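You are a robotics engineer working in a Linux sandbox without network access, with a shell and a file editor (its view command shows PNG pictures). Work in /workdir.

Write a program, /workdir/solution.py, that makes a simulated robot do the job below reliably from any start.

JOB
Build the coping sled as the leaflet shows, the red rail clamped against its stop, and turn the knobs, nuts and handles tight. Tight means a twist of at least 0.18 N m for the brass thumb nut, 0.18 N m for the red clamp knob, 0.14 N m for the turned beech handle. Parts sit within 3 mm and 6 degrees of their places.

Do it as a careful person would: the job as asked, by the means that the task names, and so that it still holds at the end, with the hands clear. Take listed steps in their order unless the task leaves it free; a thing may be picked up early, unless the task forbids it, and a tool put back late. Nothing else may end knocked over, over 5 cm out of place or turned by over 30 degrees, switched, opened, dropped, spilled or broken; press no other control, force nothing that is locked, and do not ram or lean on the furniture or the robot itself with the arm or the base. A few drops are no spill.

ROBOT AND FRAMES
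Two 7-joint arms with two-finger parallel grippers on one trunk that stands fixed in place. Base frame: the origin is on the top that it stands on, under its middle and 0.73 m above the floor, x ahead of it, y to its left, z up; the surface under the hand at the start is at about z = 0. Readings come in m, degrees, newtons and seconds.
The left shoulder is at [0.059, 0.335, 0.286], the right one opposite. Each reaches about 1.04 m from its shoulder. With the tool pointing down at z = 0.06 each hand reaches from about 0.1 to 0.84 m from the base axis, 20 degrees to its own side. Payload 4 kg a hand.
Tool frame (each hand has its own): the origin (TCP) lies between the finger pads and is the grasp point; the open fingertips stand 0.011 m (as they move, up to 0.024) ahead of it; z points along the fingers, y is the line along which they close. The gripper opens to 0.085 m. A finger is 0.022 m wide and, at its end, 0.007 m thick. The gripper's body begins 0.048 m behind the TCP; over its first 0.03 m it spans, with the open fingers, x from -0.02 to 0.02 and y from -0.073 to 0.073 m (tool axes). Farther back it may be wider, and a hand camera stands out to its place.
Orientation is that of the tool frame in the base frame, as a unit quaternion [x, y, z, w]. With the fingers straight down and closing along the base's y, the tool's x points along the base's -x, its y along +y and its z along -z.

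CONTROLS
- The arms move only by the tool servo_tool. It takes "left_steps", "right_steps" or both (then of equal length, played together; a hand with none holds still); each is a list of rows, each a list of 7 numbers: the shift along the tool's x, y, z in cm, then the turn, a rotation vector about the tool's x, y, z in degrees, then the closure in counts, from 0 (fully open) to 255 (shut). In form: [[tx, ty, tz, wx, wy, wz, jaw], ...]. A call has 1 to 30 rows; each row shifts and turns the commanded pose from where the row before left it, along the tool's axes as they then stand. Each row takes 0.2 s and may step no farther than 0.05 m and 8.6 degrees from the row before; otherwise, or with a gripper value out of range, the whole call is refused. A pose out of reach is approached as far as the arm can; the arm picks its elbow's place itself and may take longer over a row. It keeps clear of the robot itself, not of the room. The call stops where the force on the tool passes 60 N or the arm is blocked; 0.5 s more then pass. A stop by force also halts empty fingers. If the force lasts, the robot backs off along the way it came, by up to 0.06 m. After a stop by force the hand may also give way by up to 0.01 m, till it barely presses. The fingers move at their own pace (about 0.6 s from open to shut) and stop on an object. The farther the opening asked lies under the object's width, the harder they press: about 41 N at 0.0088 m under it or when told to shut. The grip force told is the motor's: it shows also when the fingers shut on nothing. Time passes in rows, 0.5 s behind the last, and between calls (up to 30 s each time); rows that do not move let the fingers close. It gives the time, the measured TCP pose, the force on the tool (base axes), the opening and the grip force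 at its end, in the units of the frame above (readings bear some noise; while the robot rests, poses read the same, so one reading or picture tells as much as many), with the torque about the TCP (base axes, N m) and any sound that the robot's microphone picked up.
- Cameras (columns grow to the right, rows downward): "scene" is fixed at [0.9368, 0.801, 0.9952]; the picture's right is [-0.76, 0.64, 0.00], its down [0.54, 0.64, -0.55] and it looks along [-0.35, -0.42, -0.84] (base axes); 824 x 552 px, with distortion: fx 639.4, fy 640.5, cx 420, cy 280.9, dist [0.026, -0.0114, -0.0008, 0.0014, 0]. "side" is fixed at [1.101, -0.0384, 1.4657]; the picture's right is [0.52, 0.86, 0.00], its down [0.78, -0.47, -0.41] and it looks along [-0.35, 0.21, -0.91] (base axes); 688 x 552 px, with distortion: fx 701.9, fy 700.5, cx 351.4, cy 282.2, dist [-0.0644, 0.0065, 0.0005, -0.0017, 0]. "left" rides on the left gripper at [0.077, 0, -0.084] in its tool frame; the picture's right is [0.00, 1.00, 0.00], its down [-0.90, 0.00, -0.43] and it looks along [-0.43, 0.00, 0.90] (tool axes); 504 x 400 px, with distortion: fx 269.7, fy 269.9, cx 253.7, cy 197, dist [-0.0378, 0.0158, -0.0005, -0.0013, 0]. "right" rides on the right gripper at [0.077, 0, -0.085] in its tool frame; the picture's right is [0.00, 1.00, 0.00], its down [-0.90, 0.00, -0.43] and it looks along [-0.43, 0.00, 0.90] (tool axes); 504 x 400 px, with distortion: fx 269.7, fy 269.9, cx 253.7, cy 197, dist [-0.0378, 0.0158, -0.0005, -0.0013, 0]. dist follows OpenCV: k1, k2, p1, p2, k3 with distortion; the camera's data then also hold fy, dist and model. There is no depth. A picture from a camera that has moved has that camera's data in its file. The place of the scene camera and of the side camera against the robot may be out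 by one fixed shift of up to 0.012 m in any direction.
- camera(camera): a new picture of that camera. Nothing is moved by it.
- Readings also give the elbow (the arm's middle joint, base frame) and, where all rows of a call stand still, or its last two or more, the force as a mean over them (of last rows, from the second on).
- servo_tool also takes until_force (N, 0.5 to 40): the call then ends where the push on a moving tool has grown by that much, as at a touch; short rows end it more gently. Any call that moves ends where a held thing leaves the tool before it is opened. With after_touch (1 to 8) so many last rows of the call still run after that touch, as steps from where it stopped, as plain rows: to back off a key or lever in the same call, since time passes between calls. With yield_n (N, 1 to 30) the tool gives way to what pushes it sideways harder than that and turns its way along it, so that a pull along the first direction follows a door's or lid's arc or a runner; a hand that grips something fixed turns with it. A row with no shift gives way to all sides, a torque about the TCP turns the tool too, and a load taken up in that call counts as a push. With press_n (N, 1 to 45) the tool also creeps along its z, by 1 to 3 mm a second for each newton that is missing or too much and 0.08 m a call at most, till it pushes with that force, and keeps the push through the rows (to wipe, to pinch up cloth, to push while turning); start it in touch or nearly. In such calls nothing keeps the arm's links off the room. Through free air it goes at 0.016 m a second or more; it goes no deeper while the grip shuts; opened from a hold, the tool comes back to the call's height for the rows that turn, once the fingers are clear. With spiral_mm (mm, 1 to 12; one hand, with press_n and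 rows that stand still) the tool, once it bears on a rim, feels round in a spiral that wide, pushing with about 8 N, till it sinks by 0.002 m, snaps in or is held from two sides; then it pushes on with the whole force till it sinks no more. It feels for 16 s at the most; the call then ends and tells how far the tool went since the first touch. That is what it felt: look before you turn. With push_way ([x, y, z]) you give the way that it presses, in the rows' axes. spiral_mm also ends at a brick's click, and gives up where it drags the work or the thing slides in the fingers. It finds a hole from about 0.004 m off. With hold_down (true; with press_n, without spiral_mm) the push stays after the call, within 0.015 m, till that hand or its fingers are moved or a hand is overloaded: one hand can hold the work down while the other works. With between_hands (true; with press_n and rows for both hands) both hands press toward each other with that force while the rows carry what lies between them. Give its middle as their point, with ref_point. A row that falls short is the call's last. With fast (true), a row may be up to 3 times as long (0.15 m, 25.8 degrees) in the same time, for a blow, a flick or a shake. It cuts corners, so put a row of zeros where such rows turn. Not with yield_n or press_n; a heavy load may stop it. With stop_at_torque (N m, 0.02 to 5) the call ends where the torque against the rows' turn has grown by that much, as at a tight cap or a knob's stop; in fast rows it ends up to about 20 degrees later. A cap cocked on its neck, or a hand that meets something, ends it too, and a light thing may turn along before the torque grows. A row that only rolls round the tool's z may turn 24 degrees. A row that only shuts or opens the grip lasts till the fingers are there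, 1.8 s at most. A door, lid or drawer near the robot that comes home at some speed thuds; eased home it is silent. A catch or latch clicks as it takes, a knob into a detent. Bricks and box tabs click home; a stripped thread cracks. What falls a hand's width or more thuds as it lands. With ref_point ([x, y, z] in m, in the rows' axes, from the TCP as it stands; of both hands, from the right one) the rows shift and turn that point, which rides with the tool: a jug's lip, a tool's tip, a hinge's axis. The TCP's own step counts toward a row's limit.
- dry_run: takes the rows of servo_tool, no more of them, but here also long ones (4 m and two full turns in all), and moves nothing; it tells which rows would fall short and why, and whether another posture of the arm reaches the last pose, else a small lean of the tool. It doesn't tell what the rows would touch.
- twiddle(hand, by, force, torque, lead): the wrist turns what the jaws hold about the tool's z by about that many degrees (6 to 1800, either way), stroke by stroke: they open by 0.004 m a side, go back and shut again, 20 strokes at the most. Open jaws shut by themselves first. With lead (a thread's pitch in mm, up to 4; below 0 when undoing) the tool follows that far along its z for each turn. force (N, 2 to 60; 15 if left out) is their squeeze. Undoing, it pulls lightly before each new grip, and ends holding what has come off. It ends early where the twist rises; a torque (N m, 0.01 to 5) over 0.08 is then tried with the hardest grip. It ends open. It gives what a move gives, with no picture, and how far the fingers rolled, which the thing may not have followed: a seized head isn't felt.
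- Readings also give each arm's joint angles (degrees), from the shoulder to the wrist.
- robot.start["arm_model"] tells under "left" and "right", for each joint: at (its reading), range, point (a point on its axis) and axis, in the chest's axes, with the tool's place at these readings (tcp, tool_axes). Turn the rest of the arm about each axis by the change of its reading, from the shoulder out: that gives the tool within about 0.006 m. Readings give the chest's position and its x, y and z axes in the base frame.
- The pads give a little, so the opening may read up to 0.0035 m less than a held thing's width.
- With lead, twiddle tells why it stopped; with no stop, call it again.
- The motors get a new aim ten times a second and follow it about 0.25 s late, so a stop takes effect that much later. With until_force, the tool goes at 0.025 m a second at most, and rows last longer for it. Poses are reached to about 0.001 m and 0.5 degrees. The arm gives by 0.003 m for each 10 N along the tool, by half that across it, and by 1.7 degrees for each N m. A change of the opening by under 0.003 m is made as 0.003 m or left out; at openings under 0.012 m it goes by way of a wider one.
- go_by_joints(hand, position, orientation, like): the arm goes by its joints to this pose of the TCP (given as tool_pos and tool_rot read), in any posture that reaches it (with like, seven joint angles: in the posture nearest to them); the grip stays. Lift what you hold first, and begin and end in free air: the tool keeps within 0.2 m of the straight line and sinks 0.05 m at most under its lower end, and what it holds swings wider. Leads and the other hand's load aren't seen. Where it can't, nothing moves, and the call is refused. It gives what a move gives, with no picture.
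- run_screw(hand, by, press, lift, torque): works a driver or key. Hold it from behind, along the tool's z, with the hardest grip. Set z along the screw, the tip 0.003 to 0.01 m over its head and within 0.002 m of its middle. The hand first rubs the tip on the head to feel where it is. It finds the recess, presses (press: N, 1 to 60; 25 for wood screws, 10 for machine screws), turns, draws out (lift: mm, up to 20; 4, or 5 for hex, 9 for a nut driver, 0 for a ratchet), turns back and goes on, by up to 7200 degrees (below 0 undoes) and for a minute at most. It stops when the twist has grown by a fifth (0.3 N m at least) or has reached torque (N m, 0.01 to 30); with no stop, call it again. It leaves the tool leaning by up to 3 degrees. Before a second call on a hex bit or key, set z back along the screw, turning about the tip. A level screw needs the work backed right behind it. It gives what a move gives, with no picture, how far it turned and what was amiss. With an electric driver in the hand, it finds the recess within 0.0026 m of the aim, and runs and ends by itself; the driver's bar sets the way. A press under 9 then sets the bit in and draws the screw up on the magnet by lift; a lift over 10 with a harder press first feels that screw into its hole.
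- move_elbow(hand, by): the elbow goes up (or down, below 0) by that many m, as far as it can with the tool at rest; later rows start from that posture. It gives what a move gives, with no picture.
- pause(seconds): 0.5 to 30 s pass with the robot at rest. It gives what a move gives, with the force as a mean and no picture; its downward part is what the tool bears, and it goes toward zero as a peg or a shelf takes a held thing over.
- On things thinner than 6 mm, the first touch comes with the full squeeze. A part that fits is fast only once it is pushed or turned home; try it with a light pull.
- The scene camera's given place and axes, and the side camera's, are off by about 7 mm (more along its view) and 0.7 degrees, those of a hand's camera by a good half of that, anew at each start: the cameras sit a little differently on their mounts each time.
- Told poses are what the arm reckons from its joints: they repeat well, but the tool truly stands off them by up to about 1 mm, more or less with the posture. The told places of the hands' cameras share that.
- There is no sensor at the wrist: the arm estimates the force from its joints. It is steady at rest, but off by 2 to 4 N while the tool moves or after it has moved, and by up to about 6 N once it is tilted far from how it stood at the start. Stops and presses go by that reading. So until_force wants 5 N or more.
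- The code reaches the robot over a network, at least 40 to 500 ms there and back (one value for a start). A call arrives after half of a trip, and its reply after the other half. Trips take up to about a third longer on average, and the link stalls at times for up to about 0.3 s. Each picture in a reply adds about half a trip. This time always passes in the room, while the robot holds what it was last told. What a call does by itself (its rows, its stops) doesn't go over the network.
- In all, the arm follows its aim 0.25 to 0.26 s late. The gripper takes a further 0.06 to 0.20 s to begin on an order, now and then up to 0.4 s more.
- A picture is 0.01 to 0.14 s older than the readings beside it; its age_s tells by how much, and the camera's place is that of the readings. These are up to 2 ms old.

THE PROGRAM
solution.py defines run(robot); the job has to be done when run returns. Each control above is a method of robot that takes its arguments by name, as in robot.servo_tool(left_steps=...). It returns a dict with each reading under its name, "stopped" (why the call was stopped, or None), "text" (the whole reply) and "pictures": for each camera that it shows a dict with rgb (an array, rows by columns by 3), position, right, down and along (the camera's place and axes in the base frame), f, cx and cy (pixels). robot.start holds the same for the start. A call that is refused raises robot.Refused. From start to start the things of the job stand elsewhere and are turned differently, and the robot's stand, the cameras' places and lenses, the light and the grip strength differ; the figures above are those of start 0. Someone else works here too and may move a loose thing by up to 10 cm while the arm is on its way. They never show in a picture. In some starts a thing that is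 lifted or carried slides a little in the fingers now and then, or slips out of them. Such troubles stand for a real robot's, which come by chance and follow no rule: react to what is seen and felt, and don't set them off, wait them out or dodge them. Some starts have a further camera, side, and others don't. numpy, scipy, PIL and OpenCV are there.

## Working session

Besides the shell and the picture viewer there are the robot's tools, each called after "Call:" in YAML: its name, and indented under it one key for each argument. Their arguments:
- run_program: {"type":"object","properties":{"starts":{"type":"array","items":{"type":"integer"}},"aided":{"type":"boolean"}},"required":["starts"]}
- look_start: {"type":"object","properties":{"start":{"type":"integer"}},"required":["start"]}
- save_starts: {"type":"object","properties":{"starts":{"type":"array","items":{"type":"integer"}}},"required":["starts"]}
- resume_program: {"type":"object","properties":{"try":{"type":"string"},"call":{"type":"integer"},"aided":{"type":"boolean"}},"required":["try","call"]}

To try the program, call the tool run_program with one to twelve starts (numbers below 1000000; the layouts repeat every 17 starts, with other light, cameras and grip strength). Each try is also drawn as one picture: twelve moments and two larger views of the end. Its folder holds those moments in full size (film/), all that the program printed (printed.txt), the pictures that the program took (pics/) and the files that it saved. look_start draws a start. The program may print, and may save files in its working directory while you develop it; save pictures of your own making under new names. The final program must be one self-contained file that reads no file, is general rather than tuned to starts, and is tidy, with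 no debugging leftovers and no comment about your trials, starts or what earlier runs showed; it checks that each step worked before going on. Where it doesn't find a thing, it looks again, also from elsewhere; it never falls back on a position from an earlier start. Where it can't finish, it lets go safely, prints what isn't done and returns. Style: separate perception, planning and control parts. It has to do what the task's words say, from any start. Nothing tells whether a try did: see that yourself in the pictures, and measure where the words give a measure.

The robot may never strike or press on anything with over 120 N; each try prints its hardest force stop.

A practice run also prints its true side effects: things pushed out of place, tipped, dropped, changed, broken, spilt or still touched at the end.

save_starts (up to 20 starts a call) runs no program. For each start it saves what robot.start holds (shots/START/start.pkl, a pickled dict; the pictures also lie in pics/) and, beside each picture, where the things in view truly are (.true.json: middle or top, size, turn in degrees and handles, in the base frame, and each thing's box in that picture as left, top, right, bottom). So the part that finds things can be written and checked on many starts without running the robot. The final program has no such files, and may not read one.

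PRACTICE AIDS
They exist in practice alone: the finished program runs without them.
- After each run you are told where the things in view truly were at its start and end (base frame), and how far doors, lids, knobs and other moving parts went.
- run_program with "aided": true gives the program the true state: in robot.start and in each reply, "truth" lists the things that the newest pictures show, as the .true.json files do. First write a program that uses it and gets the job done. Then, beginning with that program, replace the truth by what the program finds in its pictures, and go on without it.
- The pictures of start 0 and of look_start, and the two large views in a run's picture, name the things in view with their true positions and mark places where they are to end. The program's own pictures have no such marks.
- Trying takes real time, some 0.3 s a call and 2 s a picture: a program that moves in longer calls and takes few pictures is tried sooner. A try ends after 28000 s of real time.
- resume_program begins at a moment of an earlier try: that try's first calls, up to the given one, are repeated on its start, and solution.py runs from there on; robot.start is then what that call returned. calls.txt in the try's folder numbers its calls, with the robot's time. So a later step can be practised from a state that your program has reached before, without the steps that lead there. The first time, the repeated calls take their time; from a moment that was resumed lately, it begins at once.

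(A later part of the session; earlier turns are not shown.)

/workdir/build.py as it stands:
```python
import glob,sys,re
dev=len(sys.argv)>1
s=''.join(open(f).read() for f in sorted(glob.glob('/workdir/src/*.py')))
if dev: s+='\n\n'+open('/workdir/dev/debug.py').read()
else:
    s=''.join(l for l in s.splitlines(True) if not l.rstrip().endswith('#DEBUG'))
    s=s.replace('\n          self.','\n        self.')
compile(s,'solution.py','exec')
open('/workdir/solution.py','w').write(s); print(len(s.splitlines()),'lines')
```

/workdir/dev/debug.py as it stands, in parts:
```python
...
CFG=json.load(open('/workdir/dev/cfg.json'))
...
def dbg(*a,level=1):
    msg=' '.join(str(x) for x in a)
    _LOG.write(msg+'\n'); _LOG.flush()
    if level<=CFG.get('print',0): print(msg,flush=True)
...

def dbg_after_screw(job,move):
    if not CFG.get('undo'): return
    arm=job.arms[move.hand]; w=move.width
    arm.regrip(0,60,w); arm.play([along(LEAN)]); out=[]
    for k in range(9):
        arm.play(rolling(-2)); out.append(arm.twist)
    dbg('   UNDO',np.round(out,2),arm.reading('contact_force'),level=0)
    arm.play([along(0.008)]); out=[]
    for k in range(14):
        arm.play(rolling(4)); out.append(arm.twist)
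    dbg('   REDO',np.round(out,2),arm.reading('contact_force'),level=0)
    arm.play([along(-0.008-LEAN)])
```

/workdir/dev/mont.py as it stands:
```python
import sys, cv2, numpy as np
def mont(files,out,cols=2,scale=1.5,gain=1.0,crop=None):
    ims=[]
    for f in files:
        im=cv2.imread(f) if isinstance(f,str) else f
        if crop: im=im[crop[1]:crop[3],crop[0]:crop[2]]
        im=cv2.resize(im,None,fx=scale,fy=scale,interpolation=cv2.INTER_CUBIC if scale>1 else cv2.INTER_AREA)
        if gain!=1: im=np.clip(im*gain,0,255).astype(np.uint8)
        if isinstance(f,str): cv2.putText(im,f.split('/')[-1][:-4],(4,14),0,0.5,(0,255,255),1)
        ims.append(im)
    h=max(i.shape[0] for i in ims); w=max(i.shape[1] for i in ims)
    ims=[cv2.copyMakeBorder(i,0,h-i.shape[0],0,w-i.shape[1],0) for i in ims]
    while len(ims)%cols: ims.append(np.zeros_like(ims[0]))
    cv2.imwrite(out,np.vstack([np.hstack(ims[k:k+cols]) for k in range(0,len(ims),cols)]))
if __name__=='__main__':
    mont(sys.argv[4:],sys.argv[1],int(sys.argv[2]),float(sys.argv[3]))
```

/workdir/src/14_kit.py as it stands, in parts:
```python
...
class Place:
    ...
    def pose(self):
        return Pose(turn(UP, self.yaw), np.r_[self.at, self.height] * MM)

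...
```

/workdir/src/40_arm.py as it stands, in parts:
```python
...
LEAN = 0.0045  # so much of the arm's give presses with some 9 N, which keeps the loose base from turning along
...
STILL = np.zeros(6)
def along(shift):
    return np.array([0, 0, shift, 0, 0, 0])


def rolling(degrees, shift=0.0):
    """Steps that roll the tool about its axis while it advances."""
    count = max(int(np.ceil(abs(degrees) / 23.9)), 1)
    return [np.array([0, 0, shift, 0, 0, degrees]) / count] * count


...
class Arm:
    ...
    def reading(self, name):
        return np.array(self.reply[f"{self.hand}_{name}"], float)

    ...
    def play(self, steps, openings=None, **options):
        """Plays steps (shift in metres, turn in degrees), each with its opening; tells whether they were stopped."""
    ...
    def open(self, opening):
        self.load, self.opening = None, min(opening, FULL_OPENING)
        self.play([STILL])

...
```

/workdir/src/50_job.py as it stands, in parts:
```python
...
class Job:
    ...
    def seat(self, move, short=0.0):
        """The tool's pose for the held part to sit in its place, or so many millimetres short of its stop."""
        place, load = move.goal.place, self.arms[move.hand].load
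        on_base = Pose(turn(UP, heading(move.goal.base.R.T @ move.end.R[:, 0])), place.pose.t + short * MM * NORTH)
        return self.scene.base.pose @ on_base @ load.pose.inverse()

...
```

```bash
cd /workdir; python3 - <<'EOF'
s=open('dev/debug.py').read()
i=s.index('def dbg_after_screw')
s=s[:i]+'''def dbg_after_screw(job,move):
    if not CFG.get('undo'): return
    arm=job.arms[move.hand]; w=move.width; lobed=move.part.name=='knob'
    def tz(n=4):
        v=[arm.twist]
        for k in range(n-1): arm.play([STILL]); v.append(arm.twist)
        return np.mean(v)
    def steps(tag,deg,n):
        out=[];z=[]
        for k in range(n):
            arm.play(rolling(deg)); out.append(tz()); z.append(arm.pose.t[2])
        dbg('  ',tag,np.round(out,2),'F',arm.reading('contact_force'),'w',arm.width,'dz',round((z[-1]-z[0])*1000,1),'j7',arm.roll,level=0)
    op=arm.opening; load=arm.load; arm.load=None
    dbg(move.part.name,level=0)
    arm.opening=w+0.012; arm.play([STILL]*2)
    if arm.roll>0: arm.play(rolling(-60))
    z0=job.seat(replace(move)).t[2] if False else None
    v=[]
    for k in range(8): arm.play([STILL]); v.append(arm.twist)
    dbg('   rest',np.round(v,2),level=0)
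    steps('free fwd',4,6); steps('free back',-4,6)
    arm.opening=op; arm.play([STILL]*3); arm.play([along(LEAN)])
    if move.part.name=='nut': steps('slip fwd',4,14)
    arm.play([along(0.004)])
    steps('undo',-2,14); steps('loose back',-4,4); steps('redo',4,14)
    arm.play([along(-0.004-LEAN)])
    arm.opening=w+0.012; arm.play([STILL]*2)
    r=arm.robot.twiddle(hand=arm.hand,by=90,torque=0.25,lead=move.goal.place.pitch); arm.reply=r
    dbg('   twiddle',[l for l in r['text'].splitlines() if not l.startswith(_STD)],level=0)
    arm.opening=op; arm.play([STILL]*3); arm.load=load
'''
open('dev/debug.py','w').write(s)
EOF
echo '{"print":0,"stop":99,"only":[16,18],"undo":1}' > dev/cfg.json; python3 build.py dev; cat src/26_scene.py
```

```text
2257 lines


BENCH_AREA = ((0.30, 0.78), (-0.37, 0.80))
BEYOND = Thing("the rest of the bench", Shape().add_block((100, 850), (-600, -380), (0, 60))
               .add_block((100, 400), (-600, -560), (0, 280)), Pose())


SEEN = 0.36  # a thing that scores less where it should be is not there


class Scene:
    """What is known of the things on the bench."""

    def __init__(self):
        self.things = []
        self.rng = np.random.default_rng(0)

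    def named(self, *names):
        return [thing for thing in self.things if thing.name in names]

    def besides(self, thing):
        return [other for other in self.things if other is not thing]

    @property
    def base(self):
        return self.named("base")[0]

    @property
    def boards(self):
        return self.named("base", "pin mat", "block mat")

    @property
    def loose(self):
        return [thing for thing in self.things if thing.kind.form != "board" and not thing.place]

    @property
    def open_places(self):
        return [place for place in LEAFLET if all(thing.place is not place for thing in self.things)]

    @property
    def unsecured(self):
        """The parts that are built in but that nothing holds yet."""
        clamped = all(bar.place for bar in self.named("bar"))
        return [part for part in self.named("backer", "rail") if part.place and not clamped]

    def on_base(self, thing):
        return self.base.pose.inverse() @ thing.pose

    def part_at(self, place):
        """A part that lies in this place, or sits on its thread, and isn't yet taken as built in."""
        parts = [(part, self.on_base(part)) for part in self.loose if part.name == place.name]
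        return next((part for part, pose in parts if place.seats(pose) or place.threads(pose)), None)

    def missing(self, load=None):
        held = [load.name] if load else []
        counts = {name: kind.count - len(self.named(name)) - held.count(name) for name, kind in KINDS.items()}
        return {name: count for name, count in counts.items() if count > 0}

    def relief(self, without=None):
        return Relief(self.besides(without) + [BEYOND])

    def ground(self):
        """What a loose thing may lie on."""
        return Relief(self.boards + [t for t in self.things if t.place and t.kind.form == "block"], True)

    def learn(self, views):
        """Calibrates the cameras on the first views of the bench and finds everything in them."""
        mounts = list({id(view.mount): view.mount for view in views}.values())
        for mount in mounts:
            own = [view for view in views if view.mount is mount]
            align_with_fingers(own[:6])
            mount.cast = colour_cast(own)
        for reaches in ((6, 5, 4, 3, 2), (3, 2)):
            self.things = find_boards(views, BENCH_AREA, self.rng)
            adjust(views, {board: on_bench(board.pose) for board in self.things}, self.things, reaches, mounts)
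        behind = Thing("leaflet", KINDS["leaflet"].shape, Pose(t=(BENCH_AREA[0][0] + 0.05, 0.15, 0)))
        self.things.append(find_level(behind, (0.1, 0.35), 25, views, self.things, self.rng))
        self.search(views, BENCH_AREA)
        priors = {board: on_bench(board.pose) for board in self.boards}
        adjust(views, priors | {part: near(part.pose, 10, 0.02) for part in self.loose}, self.things, (2, 1.5), mounts)
        self.settle(self.loose)

    def search(self, views, area, load=None):
        """Looks in the views for the parts that are missing: first for plain cases, then thoroughly."""
        for thorough in (False, True):
            for name, count in self.missing(load).items():
                if KINDS[name].form != "board":
                    known = self.things + [view.load for view in views if view.load]
                    self.things += find_all(name, count, views, known, self.ground(), area, self.rng, thorough)

    def settle(self, parts):
        """Sets parts that were seen to stand all but upright, or all but on the ground, exactly so."""
        ground = self.ground()
        for part in parts:
            upright = UP * np.sign(part.pose.axis[2])
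            if angle_between(part.pose.axis, upright) < (4 if part.kind.form == "round" and part.name != "peg" else 1.5):
                part.pose = Pose(swing(part.pose.axis, upright) @ part.pose.R, part.pose.t)
                above = part.corners[:, 2].min() - ground.height(part.pose.t)
                if abs(above) < 0.0015:
                    part.pose = part.pose.shifted(-above * UP)

    def carry_along(self):
        for thing in self.things:
            if thing.on_base:
                thing.pose = self.base.pose @ thing.on_base

    def follow_base(self, views, reach):
        """Finds the base close to where it was or, failing that, anywhere within reach."""
        def trial(pose):
            base.pose = pose
            self.carry_along()
            judge(base, views, self.besides(base))
            return base.score

        base = self.base
        close = fit(base, views, self.besides(base), on_bench(base.pose, 2, 0.004), (9, 6, 4, 3, 2)).pose
        score = trial(close)
        if score < 0.55 and trial(find_level(base, (reach, reach), 30, views, [], self.rng).pose) < score + 0.1:
            trial(close)

    def watch(self, view, part=None, prior=resting):
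        """Follows the base and one part in a new view, and finds where the arm truly stood for it.
        Tells whether both show where they are now thought to be."""
        base = self.base
        base_shows = shown_share(base, view, []) > 0.2
        if base_shows:
            self.follow_base([view], 0.04)
        priors = {board: on_bench(board.pose, 0.1, 0.0003) for board in self.boards}
        priors[base] = on_bench(base.pose, 1, 0.002)
        if part:
            priors[part], part.on_base = prior(part), None
            part.pose = fit(part, [view], neighbours(part, self.things), priors[part], (7, 5, 3)).pose
        adjust([view], priors, self.things, (3, 2, 2, 1.5))
        self.carry_along()
        if part:
            judge(part, [view], neighbours(part, self.things))
        return (not base_shows or base.score > SEEN) and (not part or part.score > SEEN)

    def seen_again(self, part, views, least=2):
        """A part fitted anew to the views that show it well, if there are enough of them."""
        others = neighbours(part, self.things)
        showing = [view for view in best_views(views, part, 5) if shown_share(part, view, others) > 0.5]
        if len(showing) < least:
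            return None
        seen = fit(part, showing, others, near(part.pose, 10, 0.01))
        judge(seen, showing, others)
        return seen

    def out_of_place(self, parts, views, least=2):
        """Those of the built-in parts that the views show to have left their places."""
        sights = [(part, self.seen_again(part, views, least)) for part in parts]
        return [part for part, seen in sights
                if seen and (seen.score < SEEN - 0.1 or not part.place.seats(self.on_base(seen)))]

    def seek_on_stud(self, place, views):
        """Looks for a missing part at its place, at any height on the way down."""
        kind, seat = KINDS[place.name], self.base.pose @ place.pose
        trials = []
        for height, yaw in itertools.product(np.arange(0, place.travel + 1, 4), (0, 20, 40) if kind.lobes == 6 else [0]):
            guess = Thing(place.name, kind.shape, seat.turned(UP, yaw).shifted(height * MM * UP))
            self.things.append(guess)
            trials.append(self.seen_again(guess, views))
            self.things.pop()
        found = [part for part in trials if part and part.score > SEEN + 0.08 and
                 not any(overlaps(part, other) for other in self.loose)]
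        self.things += sorted(found, key=lambda part: -part.score)[:1]

    def review(self, views, area, load=None):
        """Checks all that new views show, and looks in the area for whatever is no longer where it was."""
        showing = [view for view in views if shown_share(self.base, view, []) > 0.2]
        if showing:
            self.follow_base(showing, 0.12)
        priors = {board: on_bench(board.pose, 0.2, 0.0005) for board in self.boards}
        adjust(views, priors | {self.base: on_bench(self.base.pose, 1, 0.002)}, self.things, (3, 2, 1.5))
        self.carry_along()
        for part in self.out_of_place(self.unsecured, views):
            part.place = part.on_base = None
        for part in self.loose:
            seen = self.seen_again(part, views)
            if seen and seen.score < part.kind.clear_score - 0.05:
                self.things.remove(part)
            elif seen:
                part.pose, part.score, part.on_base = seen.pose, seen.score, None
        for place in self.open_places[:1]:
            if place.name in self.missing(load):
                self.seek_on_stud(place, views)
        self.search(views, area, load)
        self.settle([part for part in self.loose if not part.on_base])
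```

Call:
run_program:
  starts: [2,4]

```text
start 2: the program ran to its end; ended at 722 s after 591 calls; force stops 0; side effects: none; picture: runs/015_start2/film.png
truly, at the start (base frame, m): sled base middle [0.547, 0.17, 0.037], turned 172.0 degrees; amber visor middle [0.547, -0.238, 0.023], turned 177.0 degrees; red trial rail middle [0.487, -0.158, 0.02], turned 87.0 degrees; pine backer block middle [0.693, -0.137, 0.02], turned 116.0 degrees; clamp bar middle [0.443, 0.365, 0.015], turned 5.0 degrees; walnut fence block middle [0.689, -0.043, 0.015], turned -4.0 degrees; yellow locking peg middle [0.486, -0.084, 0.031], turned -34.0 degrees; black collar middle [0.6, 0.375, 0.014], turned -48.0 degrees; visor pillar middle [0.558, 0.411, 0.029], turned -172.0 degrees; nylon washer middle [0.663, 0.455, 0.02], turned 92.0 degrees; walnut fence block middle [0.409, -0.046, 0.015], turned 172.0 degrees; yellow locking peg middle [0.601, -0.119, 0.031], turned 91.0 degrees; black collar middle [0.715, 0.451, 0.005], turned 3.0 degrees; visor pillar middle [0.554, 0.521, 0.029], turned -107.0 degrees; nylon washer middle [0.603, 0.453, 0.02], turned 92.0 degrees; brass thumb nut middle [0.661, 0.515, 0.017], turned 92.0 degrees
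truly, at the end (base frame, m): sled base middle [0.547, 0.172, 0.037], turned 172.0 degrees; amber visor middle [0.547, -0.238, 0.023], turned 177.0 degrees; red trial rail middle [0.487, -0.158, 0.02], turned 87.0 degrees; pine backer block middle [0.693, -0.137, 0.02], turned 116.0 degrees; clamp bar middle [0.443, 0.365, 0.015], turned 5.0 degrees; walnut fence block middle [0.689, -0.043, 0.015], turned -4.0 degrees; yellow locking peg middle [0.486, -0.084, 0.031], turned -34.0 degrees; black collar middle [0.6, 0.375, 0.014], turned -48.0 degrees; visor pillar middle [0.558, 0.411, 0.029], turned -172.0 degrees; nylon washer middle [0.663, 0.455, 0.02], turned 92.0 degrees; walnut fence block middle [0.409, -0.046, 0.015], turned 172.0 degrees; yellow locking peg middle [0.601, -0.119, 0.031], turned 91.0 degrees; black collar middle [0.715, 0.451, 0.005], turned 3.0 degrees; visor pillar middle [0.554, 0.521, 0.029], turned -107.0 degrees; nylon washer middle [0.603, 0.453, 0.02], turned 92.0 degrees; brass thumb nut middle [0.652, 0.09, 0.074], turned 50.0 degrees
nut
   rest [0.08 0.07 0.08 0.07 0.08 0.08 0.08 0.07]
   free fwd [ 0.06 -0.05 -0.11 -0.09 -0.12 -0.08] F [ 1.1 -0.7 -0.9] w 0.0384 dz -0.4 j7 51.1
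   free back [-0.03 -0.08 -0.02  0.01  0.07  0.04] F [ 0.2  0.2 -1.4] w 0.0384 dz -0.1 j7 29.8
   slip fwd [0.14 0.15 0.21 0.25 0.23 0.3  0.18 0.16 0.16 0.3  0.41 0.32 0.17 0.21] F [0.6 0.3 2.6] w 0.0268 dz -2.4 j7 79.4
   undo [-0.11 -0.13 -0.1  -0.12 -0.12 -0.13 -0.24 -0.3  -0.15 -0.19 -0.12 -0.1
 -0.02 -0.11] F [-1.7 -1.   4.6] w 0.026 dz -1.6 j7 55.1
   loose back [-0.05 -0.08 -0.08 -0.05] F [-0.6  0.2  6.2] w 0.026 dz -0.1 j7 40.3
   redo [0.02 0.18 0.24 0.24 0.31 0.3  0.29 0.44 0.3  0.23 0.26 0.12 0.06 0.07] F [ 2.3 -0.8  2.4] w 0.026 dz -1.8 j7 90.0
   twiddle ['fingers rolled: 2.0', 'strokes: 2', 'stopped: the twist at the wrist rose to the torque asked for']
Looking again: the handle or the base isn't where it was.
handle
   rest [-0.08 -0.08 -0.07 -0.08 -0.07 -0.07 -0.07 -0.07]
   free fwd [-0.13 -0.06 -0.06 -0.1  -0.02  0.14] F [ 1.5  0.  -1.3] w 0.0439 dz 0.4 j7 84.8
   free back [0.1  0.08 0.05 0.03 0.   0.01] F [ 1.  -0.2 -1.1] w 0.0439 dz -0.0 j7 63.9
   undo [-0.23 -0.22 -0.23 -0.21 -0.25 -0.24 -0.22 -0.08 -0.08 -0.1  -0.08 -0.17
 -0.16 -0.09] F [-0.4 -0.3  9.3] w 0.0312 dz -0.4 j7 38.9
   loose back [-0.03 -0.05 -0.08 -0.06] F [-1.   0.5 10.3] w 0.0312 dz -0.3 j7 24.8
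   redo [-0.05 -0.06  0.08  0.04  0.11  0.03  0.04  0.14  0.18  0.27  0.31  0.26
  0.36  0.45] F [ 0.4 -0.3  5.7] w 0.0312 dz -1.7 j7 73.8
   twiddle ['fingers rolled: 1.0', 'strokes: 2', 'stopped: the twist at the wrist rose to the torque asked for']

start 4: the program ran to its end; ended at 719 s after 598 calls; force stops 0; side effects: none; picture: runs/015_start4/film.png
truly, at the start (base frame, m): sled base middle [0.49, 0.174, 0.037], turned 93.0 degrees; amber visor middle [0.546, -0.215, 0.023], turned 180.0 degrees; red trial rail middle [0.481, -0.138, 0.02], turned 90.0 degrees; pine backer block middle [0.656, -0.158, 0.02], turned -89.0 degrees; clamp bar middle [0.464, 0.411, 0.015], turned -167.0 degrees; walnut fence block middle [0.692, -0.084, 0.015], turned 70.0 degrees; yellow locking peg middle [0.479, -0.062, 0.031], turned -8.0 degrees; black collar middle [0.548, 0.519, 0.014], turned -97.0 degrees; visor pillar middle [0.416, 0.509, 0.029], turned 30.0 degrees; nylon washer middle [0.677, 0.48, 0.02], turned 86.0 degrees; walnut fence block middle [0.542, -0.05, 0.015], turned 90.0 degrees; yellow locking peg middle [0.683, 0.003, 0.031], turned -165.0 degrees; black collar middle [0.575, 0.423, 0.014], turned -129.0 degrees; visor pillar middle [0.417, 0.559, 0.029], turned 145.0 degrees; nylon washer middle [0.617, 0.484, 0.02], turned 86.0 degrees; brass thumb nut middle [0.697, 0.54, 0.017], turned 69.0 degrees
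truly, at the end (base frame, m): sled base middle [0.492, 0.174, 0.037], turned 93.0 degrees; amber visor middle [0.546, -0.215, 0.023], turned 180.0 degrees; red trial rail middle [0.481, -0.138, 0.02], turned 90.0 degrees; pine backer block middle [0.656, -0.158, 0.02], turned -89.0 degrees; clamp bar middle [0.464, 0.411, 0.015], turned -167.0 degrees; walnut fence block middle [0.692, -0.084, 0.015], turned 70.0 degrees; yellow locking peg middle [0.479, -0.062, 0.031], turned -8.0 degrees; black collar middle [0.548, 0.519, 0.014], turned -97.0 degrees; visor pillar middle [0.416, 0.509, 0.029], turned 30.0 degrees; nylon washer middle [0.677, 0.48, 0.02], turned 86.0 degrees; walnut fence block middle [0.542, -0.05, 0.015], turned 90.0 degrees; yellow locking peg middle [0.683, 0.003, 0.031], turned -165.0 degrees; black collar middle [0.575, 0.423, 0.014], turned -129.0 degrees; visor pillar middle [0.417, 0.559, 0.029], turned 145.0 degrees; nylon washer middle [0.617, 0.484, 0.02], turned 86.0 degrees; brass thumb nut middle [0.697, 0.54, 0.017], turned 69.0 degrees
nut
   rest [0.09 0.09 0.09 0.09 0.09 0.09 0.09 0.09]
   free fwd [ 0.06  0.04 -0.08  0.06  0.08 -0.09] F [ 2.9  0.  -1.2] w 0.0379 dz -0.0 j7 29.1
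   free back [-0.12 -0.02  0.05  0.04  0.    0.06] F [ 2.6  0.1 -0.1] w 0.0379 dz 0.0 j7 10.2
   slip fwd [0.43 0.54 0.42 0.26 0.22 0.25 0.32 0.47 0.58 0.52 0.38 0.32 0.2  0.04] F [0.5 0.2 0.8] w 0.026 dz -3.2 j7 55.0
   undo [-0.14 -0.1  -0.18 -0.09  0.02 -0.04 -0.05  0.02 -0.03  0.08  0.2   0.11
  0.08  0.17] F [ 1.  -0.3  9. ] w 0.026 dz -0.3 j7 32.7
   loose back [0.14 0.11 0.02 0.2 ] F [ 0.7  0.6 10.5] w 0.026 dz 0.2 j7 19.8
   redo [0.08 0.08 0.08 0.17 0.16 0.04 0.05 0.28 0.23 0.2  0.38 0.23 0.61 0.52] F [1.9 0.3 6.3] w 0.0264 dz -1.5 j7 62.8
   twiddle ['fingers rolled: 1.0', 'strokes: 2', 'stopped: the twist at the wrist rose to the torque asked for']
Looking again: the handle or the base isn't where it was.
handle
   rest [0.11 0.12 0.11 0.12 0.12 0.11 0.11 0.12]
   free fwd [ 0.11  0.13 -0.03  0.12  0.13  0.1 ] F [ 1.7  0.5 -1.5] w 0.0449 dz -0.1 j7 -45.8
   free back [0.08 0.09 0.16 0.16 0.09 0.09] F [ 1.7 -0.7 -0.8] w 0.0449 dz 0.2 j7 -66.8
   undo [-0.07 -0.1   0.09 -0.08 -0.07 -0.02 -0.05 -0.02  0.01  0.01  0.08 -0.06
  0.08  0.09] F [-3.6  0.3 15.3] w 0.0312 dz 0.1 j7 -90.9
   loose back [0.17 0.14 0.1  0.13] F [-1.8  0.  12.9] w 0.0312 dz -0.0 j7 -105.3
   redo [0.12 0.12 0.14 0.2  0.28 0.3  0.3  0.34 0.24 0.34 0.39 0.62 0.64 0.77] F [-2.9  1.1 11.2] w 0.0312 dz -1.4 j7 -56.7
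   twiddle ['fingers rolled: 1.0', 'strokes: 2', 'stopped: the twist at the wrist rose to the torque asked for']
```

```bash
cd /workdir; for r in 014_start0 014_start2 014_start4 015_start2; do grep -B3 -A6 "MISHAP" runs/$r/log.txt | grep -v fly | cut -c1-190; echo; done; grep -h "stroke\|twists\|tight" runs/015_start2/log.txt | cut -c1-150 | sed -n '8,14p'; cat src/22_fit.py
```

```text
  t=428 move handle [0.464 0.453 0.025] tilt 89 sc 0.76 left c4.1 tilts 44/45 w32 gaps 8/4 drop 0 -> rest 0 [0.568 0.496 0.046]
   w012 base 0.44 [ 0.  0. -0.] [-0.  0. -0.] slack [-0.3  0.3  0.6] | handle 0.10 [ 1.1 -0.1 -0. ] [-0.6  0.   1.2]
   MISHAP the handle or the base isn't where it was
   >> left hand out of reach, approached as far as the arm can: row 1
   looked round [0.464 0.453 0.025] missing {}
  t=446 move handle [0.47  0.455 0.025] tilt 87 sc 0.83 left c4.1 tilts 42/45 w32 gaps 8/4 drop 0 -> rest 0 [0.568 0.496 0.046]

  t=377 move handle [0.427 0.533 0.025] tilt 89 sc 0.76 left c3.9 tilts 44/45 w32 gaps 8/4 drop 0 -> rest 0 [0.604 0.659 0.038]
   w009 base 0.69 [ 1.6 -2.9 -0. ] [-0.  -0.  -0.1] slack [ 0.   0.5 -0.9] | handle 0.12 [-0.2  0.3 -0. ] [ 0.8  1.8 -2.7]
   MISHAP the handle or the base isn't where it was
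   looked round [0.427 0.533 0.025] missing {}
  t=396 move handle [0.425 0.527 0.025] tilt 87 sc 0.78 left c3.8 tilts 42/45 w32 gaps 8/4 drop 0 -> rest 0 [0.604 0.659 0.038]

  t=366 move handle [0.513 0.612 0.025] tilt 89 sc 0.78 left c3.5 tilts 44/45 w32 gaps 8/4 drop 0 -> rest 0 [0.556 0.714 0.038]
   w009 base 0.75 [-0.5  0.4  0. ] [ 0.   0.  -0.1] slack [ 0.3  0.1 -0.1] | handle 0.29 [-2.6 -1.2  0. ] [ 1.1  0.4 -4.3]
   MISHAP the handle or the base isn't where it was
   >> left hand out of reach, approached as far as the arm can: row 1
   >> left hand out of reach, approached as far as the arm can: row 1

  t=416 move handle [0.427 0.533 0.025] tilt 89 sc 0.76 left c3.9 tilts 44/45 w32 gaps 8/4 drop 0 -> rest 0 [0.588 0.675 0.038]
   w005 base 0.69 [ 0.6 -3.9 -0. ] [-0. -0. -0.] slack [-0.2 -0.4 -0.9] | handle 0.10 [-0.3 -0.3 -0. ] [0.5 1.  0.2]
   MISHAP the handle or the base isn't where it was
   looked round [0.427 0.533 0.025] missing {}
  t=435 move handle [0.425 0.527 0.025] tilt 87 sc 0.79 left c3.9 tilts 42/45 w32 gaps 8/4 drop 0 -> rest 0 [0.588 0.675 0.038]

   stroke t=179.2 total 1800 above -2.2 side [ 0.9 -0.5] F [-1.   1.1  5.4] Tz -0.01 j7 94.5 w 0.026 elbow z 0.45
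   stroke t=189.2 total 2040 above -3.3 side [ 1.1 -0.5] F [0.8 1.3 4. ] Tz 0.03 j7 95.9 w 0.026 elbow z 0.46
   stroke t=199.7 total 2225 above -6.9 side [1.  0.8] F [ 1.9 -0.9  0.8] Tz -0.08 j7 54.8 w 0.026 elbow z 0.51
   twists [0.21 0.27 0.26 0.21] idle 0.01 [ 0.  -1.7  2.6]
   tight after 2225 deg, above -8.0
   >> fingers rolled: 2.0 | strokes: 2 | stopped: the twist at the wrist rose to the torque asked for
   twiddle ['fingers rolled: 2.0', 'strokes: 2', 'stopped: the twist at the wrist rose to the torque asked for']


def near(pose, degrees, shift, axes=np.eye(3), pivot=None):
    """A prior that keeps a fit near a pose, with the spreads of its turns about and its shifts along the axes."""
    spreads = np.r_[np.broadcast_to(np.radians(degrees), 3), np.broadcast_to(shift, 3)]
    rows = np.kron(np.eye(2), axes.T) * 2 / spreads[:, None]
    if pivot is not None:
        rows[3:, :3] = np.cross(pivot - pose.t, rows[3:, 3:])
    return lambda fitted: (rows, rows @ pose.step_from(fitted))


def levelled(pose):
    """The nearest pose that stands level on the bench."""
    return Pose(swing(pose.axis, UP) @ pose.R, pose.t * (1, 1, 0))


def on_bench(pose, degrees=90.0, shift=1.0):
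    """The prior of a board that may have slid so far."""
    return near(levelled(pose), (0.02, 0.02, degrees), (shift, shift, 0.00005))


def resting(part):
    """The prior of a part that may have been nudged where it lies."""
    return near(part.pose, (2, 2, 6) if part.pose.tilt < 1 else 5, (0.004, 0.004, 0.0003))


def placed(part):
    """The prior of a part that has been let go of in its place."""
    return near(part.pose, (2, 2, 10), 0.003)


def fit(thing, views, others=(), prior=None, reaches=(5, 3, 2, 2, 1.5)):
    """Moves a thing until its outline lies on the edges in the views. The prior gives (rows, misses) for a pose."""
    for reach in reaches:
        normal, right = np.diag([30.0] * 3 + [3e4] * 3), np.zeros(6)
        for view in views:
            edges = find_edges(thing, view, others, reach)
            rows, weights = edges.rows(thing.pose.t), edges.weights(0.7 * reach)
            normal += rows.T @ (rows * weights[:, None])
            right += rows.T @ (edges.offsets * weights)
        if prior:
            rows, misses = prior(thing.pose)
            normal += rows.T @ rows
            right += rows.T @ misses
        thing = thing.at(thing.pose.nudged(np.linalg.solve(normal, right)))
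    return thing


def judge(thing, views, others):
    """Sets the thing's score (the share of its outline that shows, less for a wrong colour); gives the evidence."""
    matched = expected = 0.0
    colours = []
    core = thing.pose(thing.shape.core)
    for view in views:
        edges = find_edges(thing, view, others, 2)
        matched += edges.matches(1.15)
        expected += edges.expected.sum()
        rows, columns, shown = view.cells(view.project(core))
        shown &= ~hidden(core, view.pose.t, others)
        colours += list(view.colour(thing.kind.colour)[rows, columns][shown] / 255)
    colour = (np.sum(colours) + 0.5) / (len(colours) + 3)
    enough = 0.05 if thing.kind.colour == "metal" else 0.4
    thing.score = matched / (expected + 5) * (0.4 + 0.6 * min(colour / enough, 1))
    return (thing.score - 0.3) * expected


def camera_rows(edges, view):
    """How the offsets answer to a turn and a shift of the camera along its own axes."""
    return -edges.rows(view.pose.t) @ np.kron(np.eye(2), view.told.R)


def mount_prior(mount):
    return near(Pose(), 0.8, 0.008)(mount.error)


def align_with_fingers(views):
    """A first measure of where one hand's camera sits, from where its own fingers show."""
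    mount, fingers = views[0].mount, [view.fingers for view in views]

    def agreement(shift):
        mount.error = Pose(t=shift)
        return sum(find_edges(thing, view, [], 3).matches(2.8) for thing, view in zip(fingers[:3], views))

    steps = np.arange(-8, 9, 2) * MM
    mount.error = Pose(t=max(itertools.product(steps, steps, (-0.005, 0, 0.005)), key=agreement))
    for reach in (4, 3, 2, 2, 1.5, 1.5):
        rows, misses = mount_prior(mount)
        normal, right = rows.T @ rows, rows.T @ misses
        for thing, view in zip(fingers, views):
            edges = find_edges(thing, view, [], reach)
            rows, weights = camera_rows(edges, view), edges.weights(0.7 * reach) / len(views)
            normal += rows.T @ (rows * weights[:, None])
            right += rows.T @ (edges.offsets * weights)
        mount.error = mount.error.nudged(np.linalg.solve(normal, right))


def colour_cast(views):
    """A camera's colour cast, from the bare bench, the mats and the base, which fill most of its pictures."""
    seen = np.vstack([view.tints[~view.blind][::173, :2] for view in views])
    middles = np.array([COLOURS[name][0][:2] for name in GROUND_COLOURS])

    def likelihood(cast):
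        misses = ((seen[:, None] - middles - cast) ** 2).sum(-1)
        return np.log(0.02 + np.exp(-misses / 0.045 ** 2) @ (1, 0.6, 0.2)).sum()

    cast = np.array(max(itertools.product(np.arange(-0.24, 0.25, 0.03), repeat=2), key=likelihood))
    for radius in (0.07, 0.05, 0.04):
        misses = np.vstack([seen - middle - cast for middle in middles[:2]])
        cast += np.median(misses[np.linalg.norm(misses, axis=1) < radius], axis=0)
    return tuple(cast)


def adjust(views, priors, scenery, reaches, mounts=()):
    """Fits each view's slack, the poses of the things that have priors, and the given mounts, all together."""
    block = {id(item): np.arange(6 * k, 6 * k + 6) for k, item in enumerate([*mounts, *views, *priors])}

    def add(items, rows, misses, weights=1.0):
        index = np.concatenate([block[id(item)] for item in items])
        normal[np.ix_(index, index)] += (rows.T * weights) @ rows
        right[index] += (rows.T * weights) @ misses

    for reach in reaches:
        normal, right = np.zeros((6 * len(block),) * 2), np.zeros(6 * len(block))
        for mount in mounts:
            add([mount], *mount_prior(mount))
        for thing, prior in priors.items():
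            add([thing], *prior(thing.pose))
        for view in views:
            add([view], *near(Pose(), 0.07, 0.0006)(view.slack))
            movers = [view.mount, view] if mounts else [view]
            if mounts:
                edges = find_edges(view.fingers, view, [], reach)
                add([view.mount], camera_rows(edges, view), edges.offsets, 0.3 * edges.weights(0.6 * reach))
            for thing in priors:
                if view.inside(view.project(thing.pose(thing.shape.core)), 0).any():
                    edges = find_edges(thing, view, [other for other in scenery if other is not thing], reach)
                    rows = np.hstack([camera_rows(edges, view)] * len(movers) + [edges.rows(thing.pose.t)])
                    add([*movers, thing], rows, edges.offsets, edges.weights(0.6 * reach))
        step = np.linalg.solve(normal, right)
        for mount in mounts:
            mount.error = mount.error.nudged(step[block[id(mount)]])
        for view in views:
            view.slack = view.slack.nudged(step[block[id(view)]])
        for thing in priors:
            thing.pose = thing.pose.nudged(step[block[id(thing)]])


def shown_share(thing, view, others):
    """How much of a thing's body a view shows."""
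    core = thing.pose(thing.shape.core)
    return (view.cells(view.project(core))[2] & ~hidden(core, view.pose.t, others)).mean()


def fit_in_hand(load, view):
    """A held part's pose in the tool's frame. It is taken to sit as before unless the view shows that it slid."""
    tool, before = view.tool, load.at(view.tool @ load.pose)
    pads = tool(UP * (fingertip(view.width) - 0.007))
    firm = fit(before, [view], (), near(before.pose, (0.3, 2, 0.5), np.array([0.6, 0.3, 0.4]) * MM, tool.R, pads))
    candidates = [firm]
    for slid in (0, 0.003, 0.007):
        start = before.at(before.pose.shifted(-slid * UP))
        sliding = near(start.pose, (0.5, 6, 1), np.array([2, 0.4, 0]) * MM + 0.004 * np.abs(tool.R[2]), tool.R, pads)
        candidates.append(fit(start, [view], (), sliding, (8, 6, 4, 3, 2, 2, 1.5)))
    for thing in candidates:
        judge(thing, [view], ())
    best = max(candidates, key=lambda thing: thing.score + 0.08 * (thing is firm))
    return best.at(tool.inverse() @ best.pose)
```

```bash
cd /workdir; ls runs/015_start2 | head -40 | tr '\n' ' '; python3 dev/mont.py /tmp/m.png 2 0.75 runs/015_start2/v005_watch.jpg runs/015_start2/v006_round.jpg runs/014_start0/v012_watch.jpg runs/014_start0/v013_round.jpg
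```

```text
calls.txt film film.png log.txt pics printed.txt solution.py state16.pkl state18.pkl v001_watch.jpg v002_watch.jpg v003_watch.jpg v004_watch.jpg v005_watch.jpg v006_round.jpg v007_round.jpg v008_round.jpg v009_watch.jpg v010_watch.jpg v011_watch.jpg v012_watch.jpg v013_watch.jpg v014_watch.jpg v015_watch.jpg 
```

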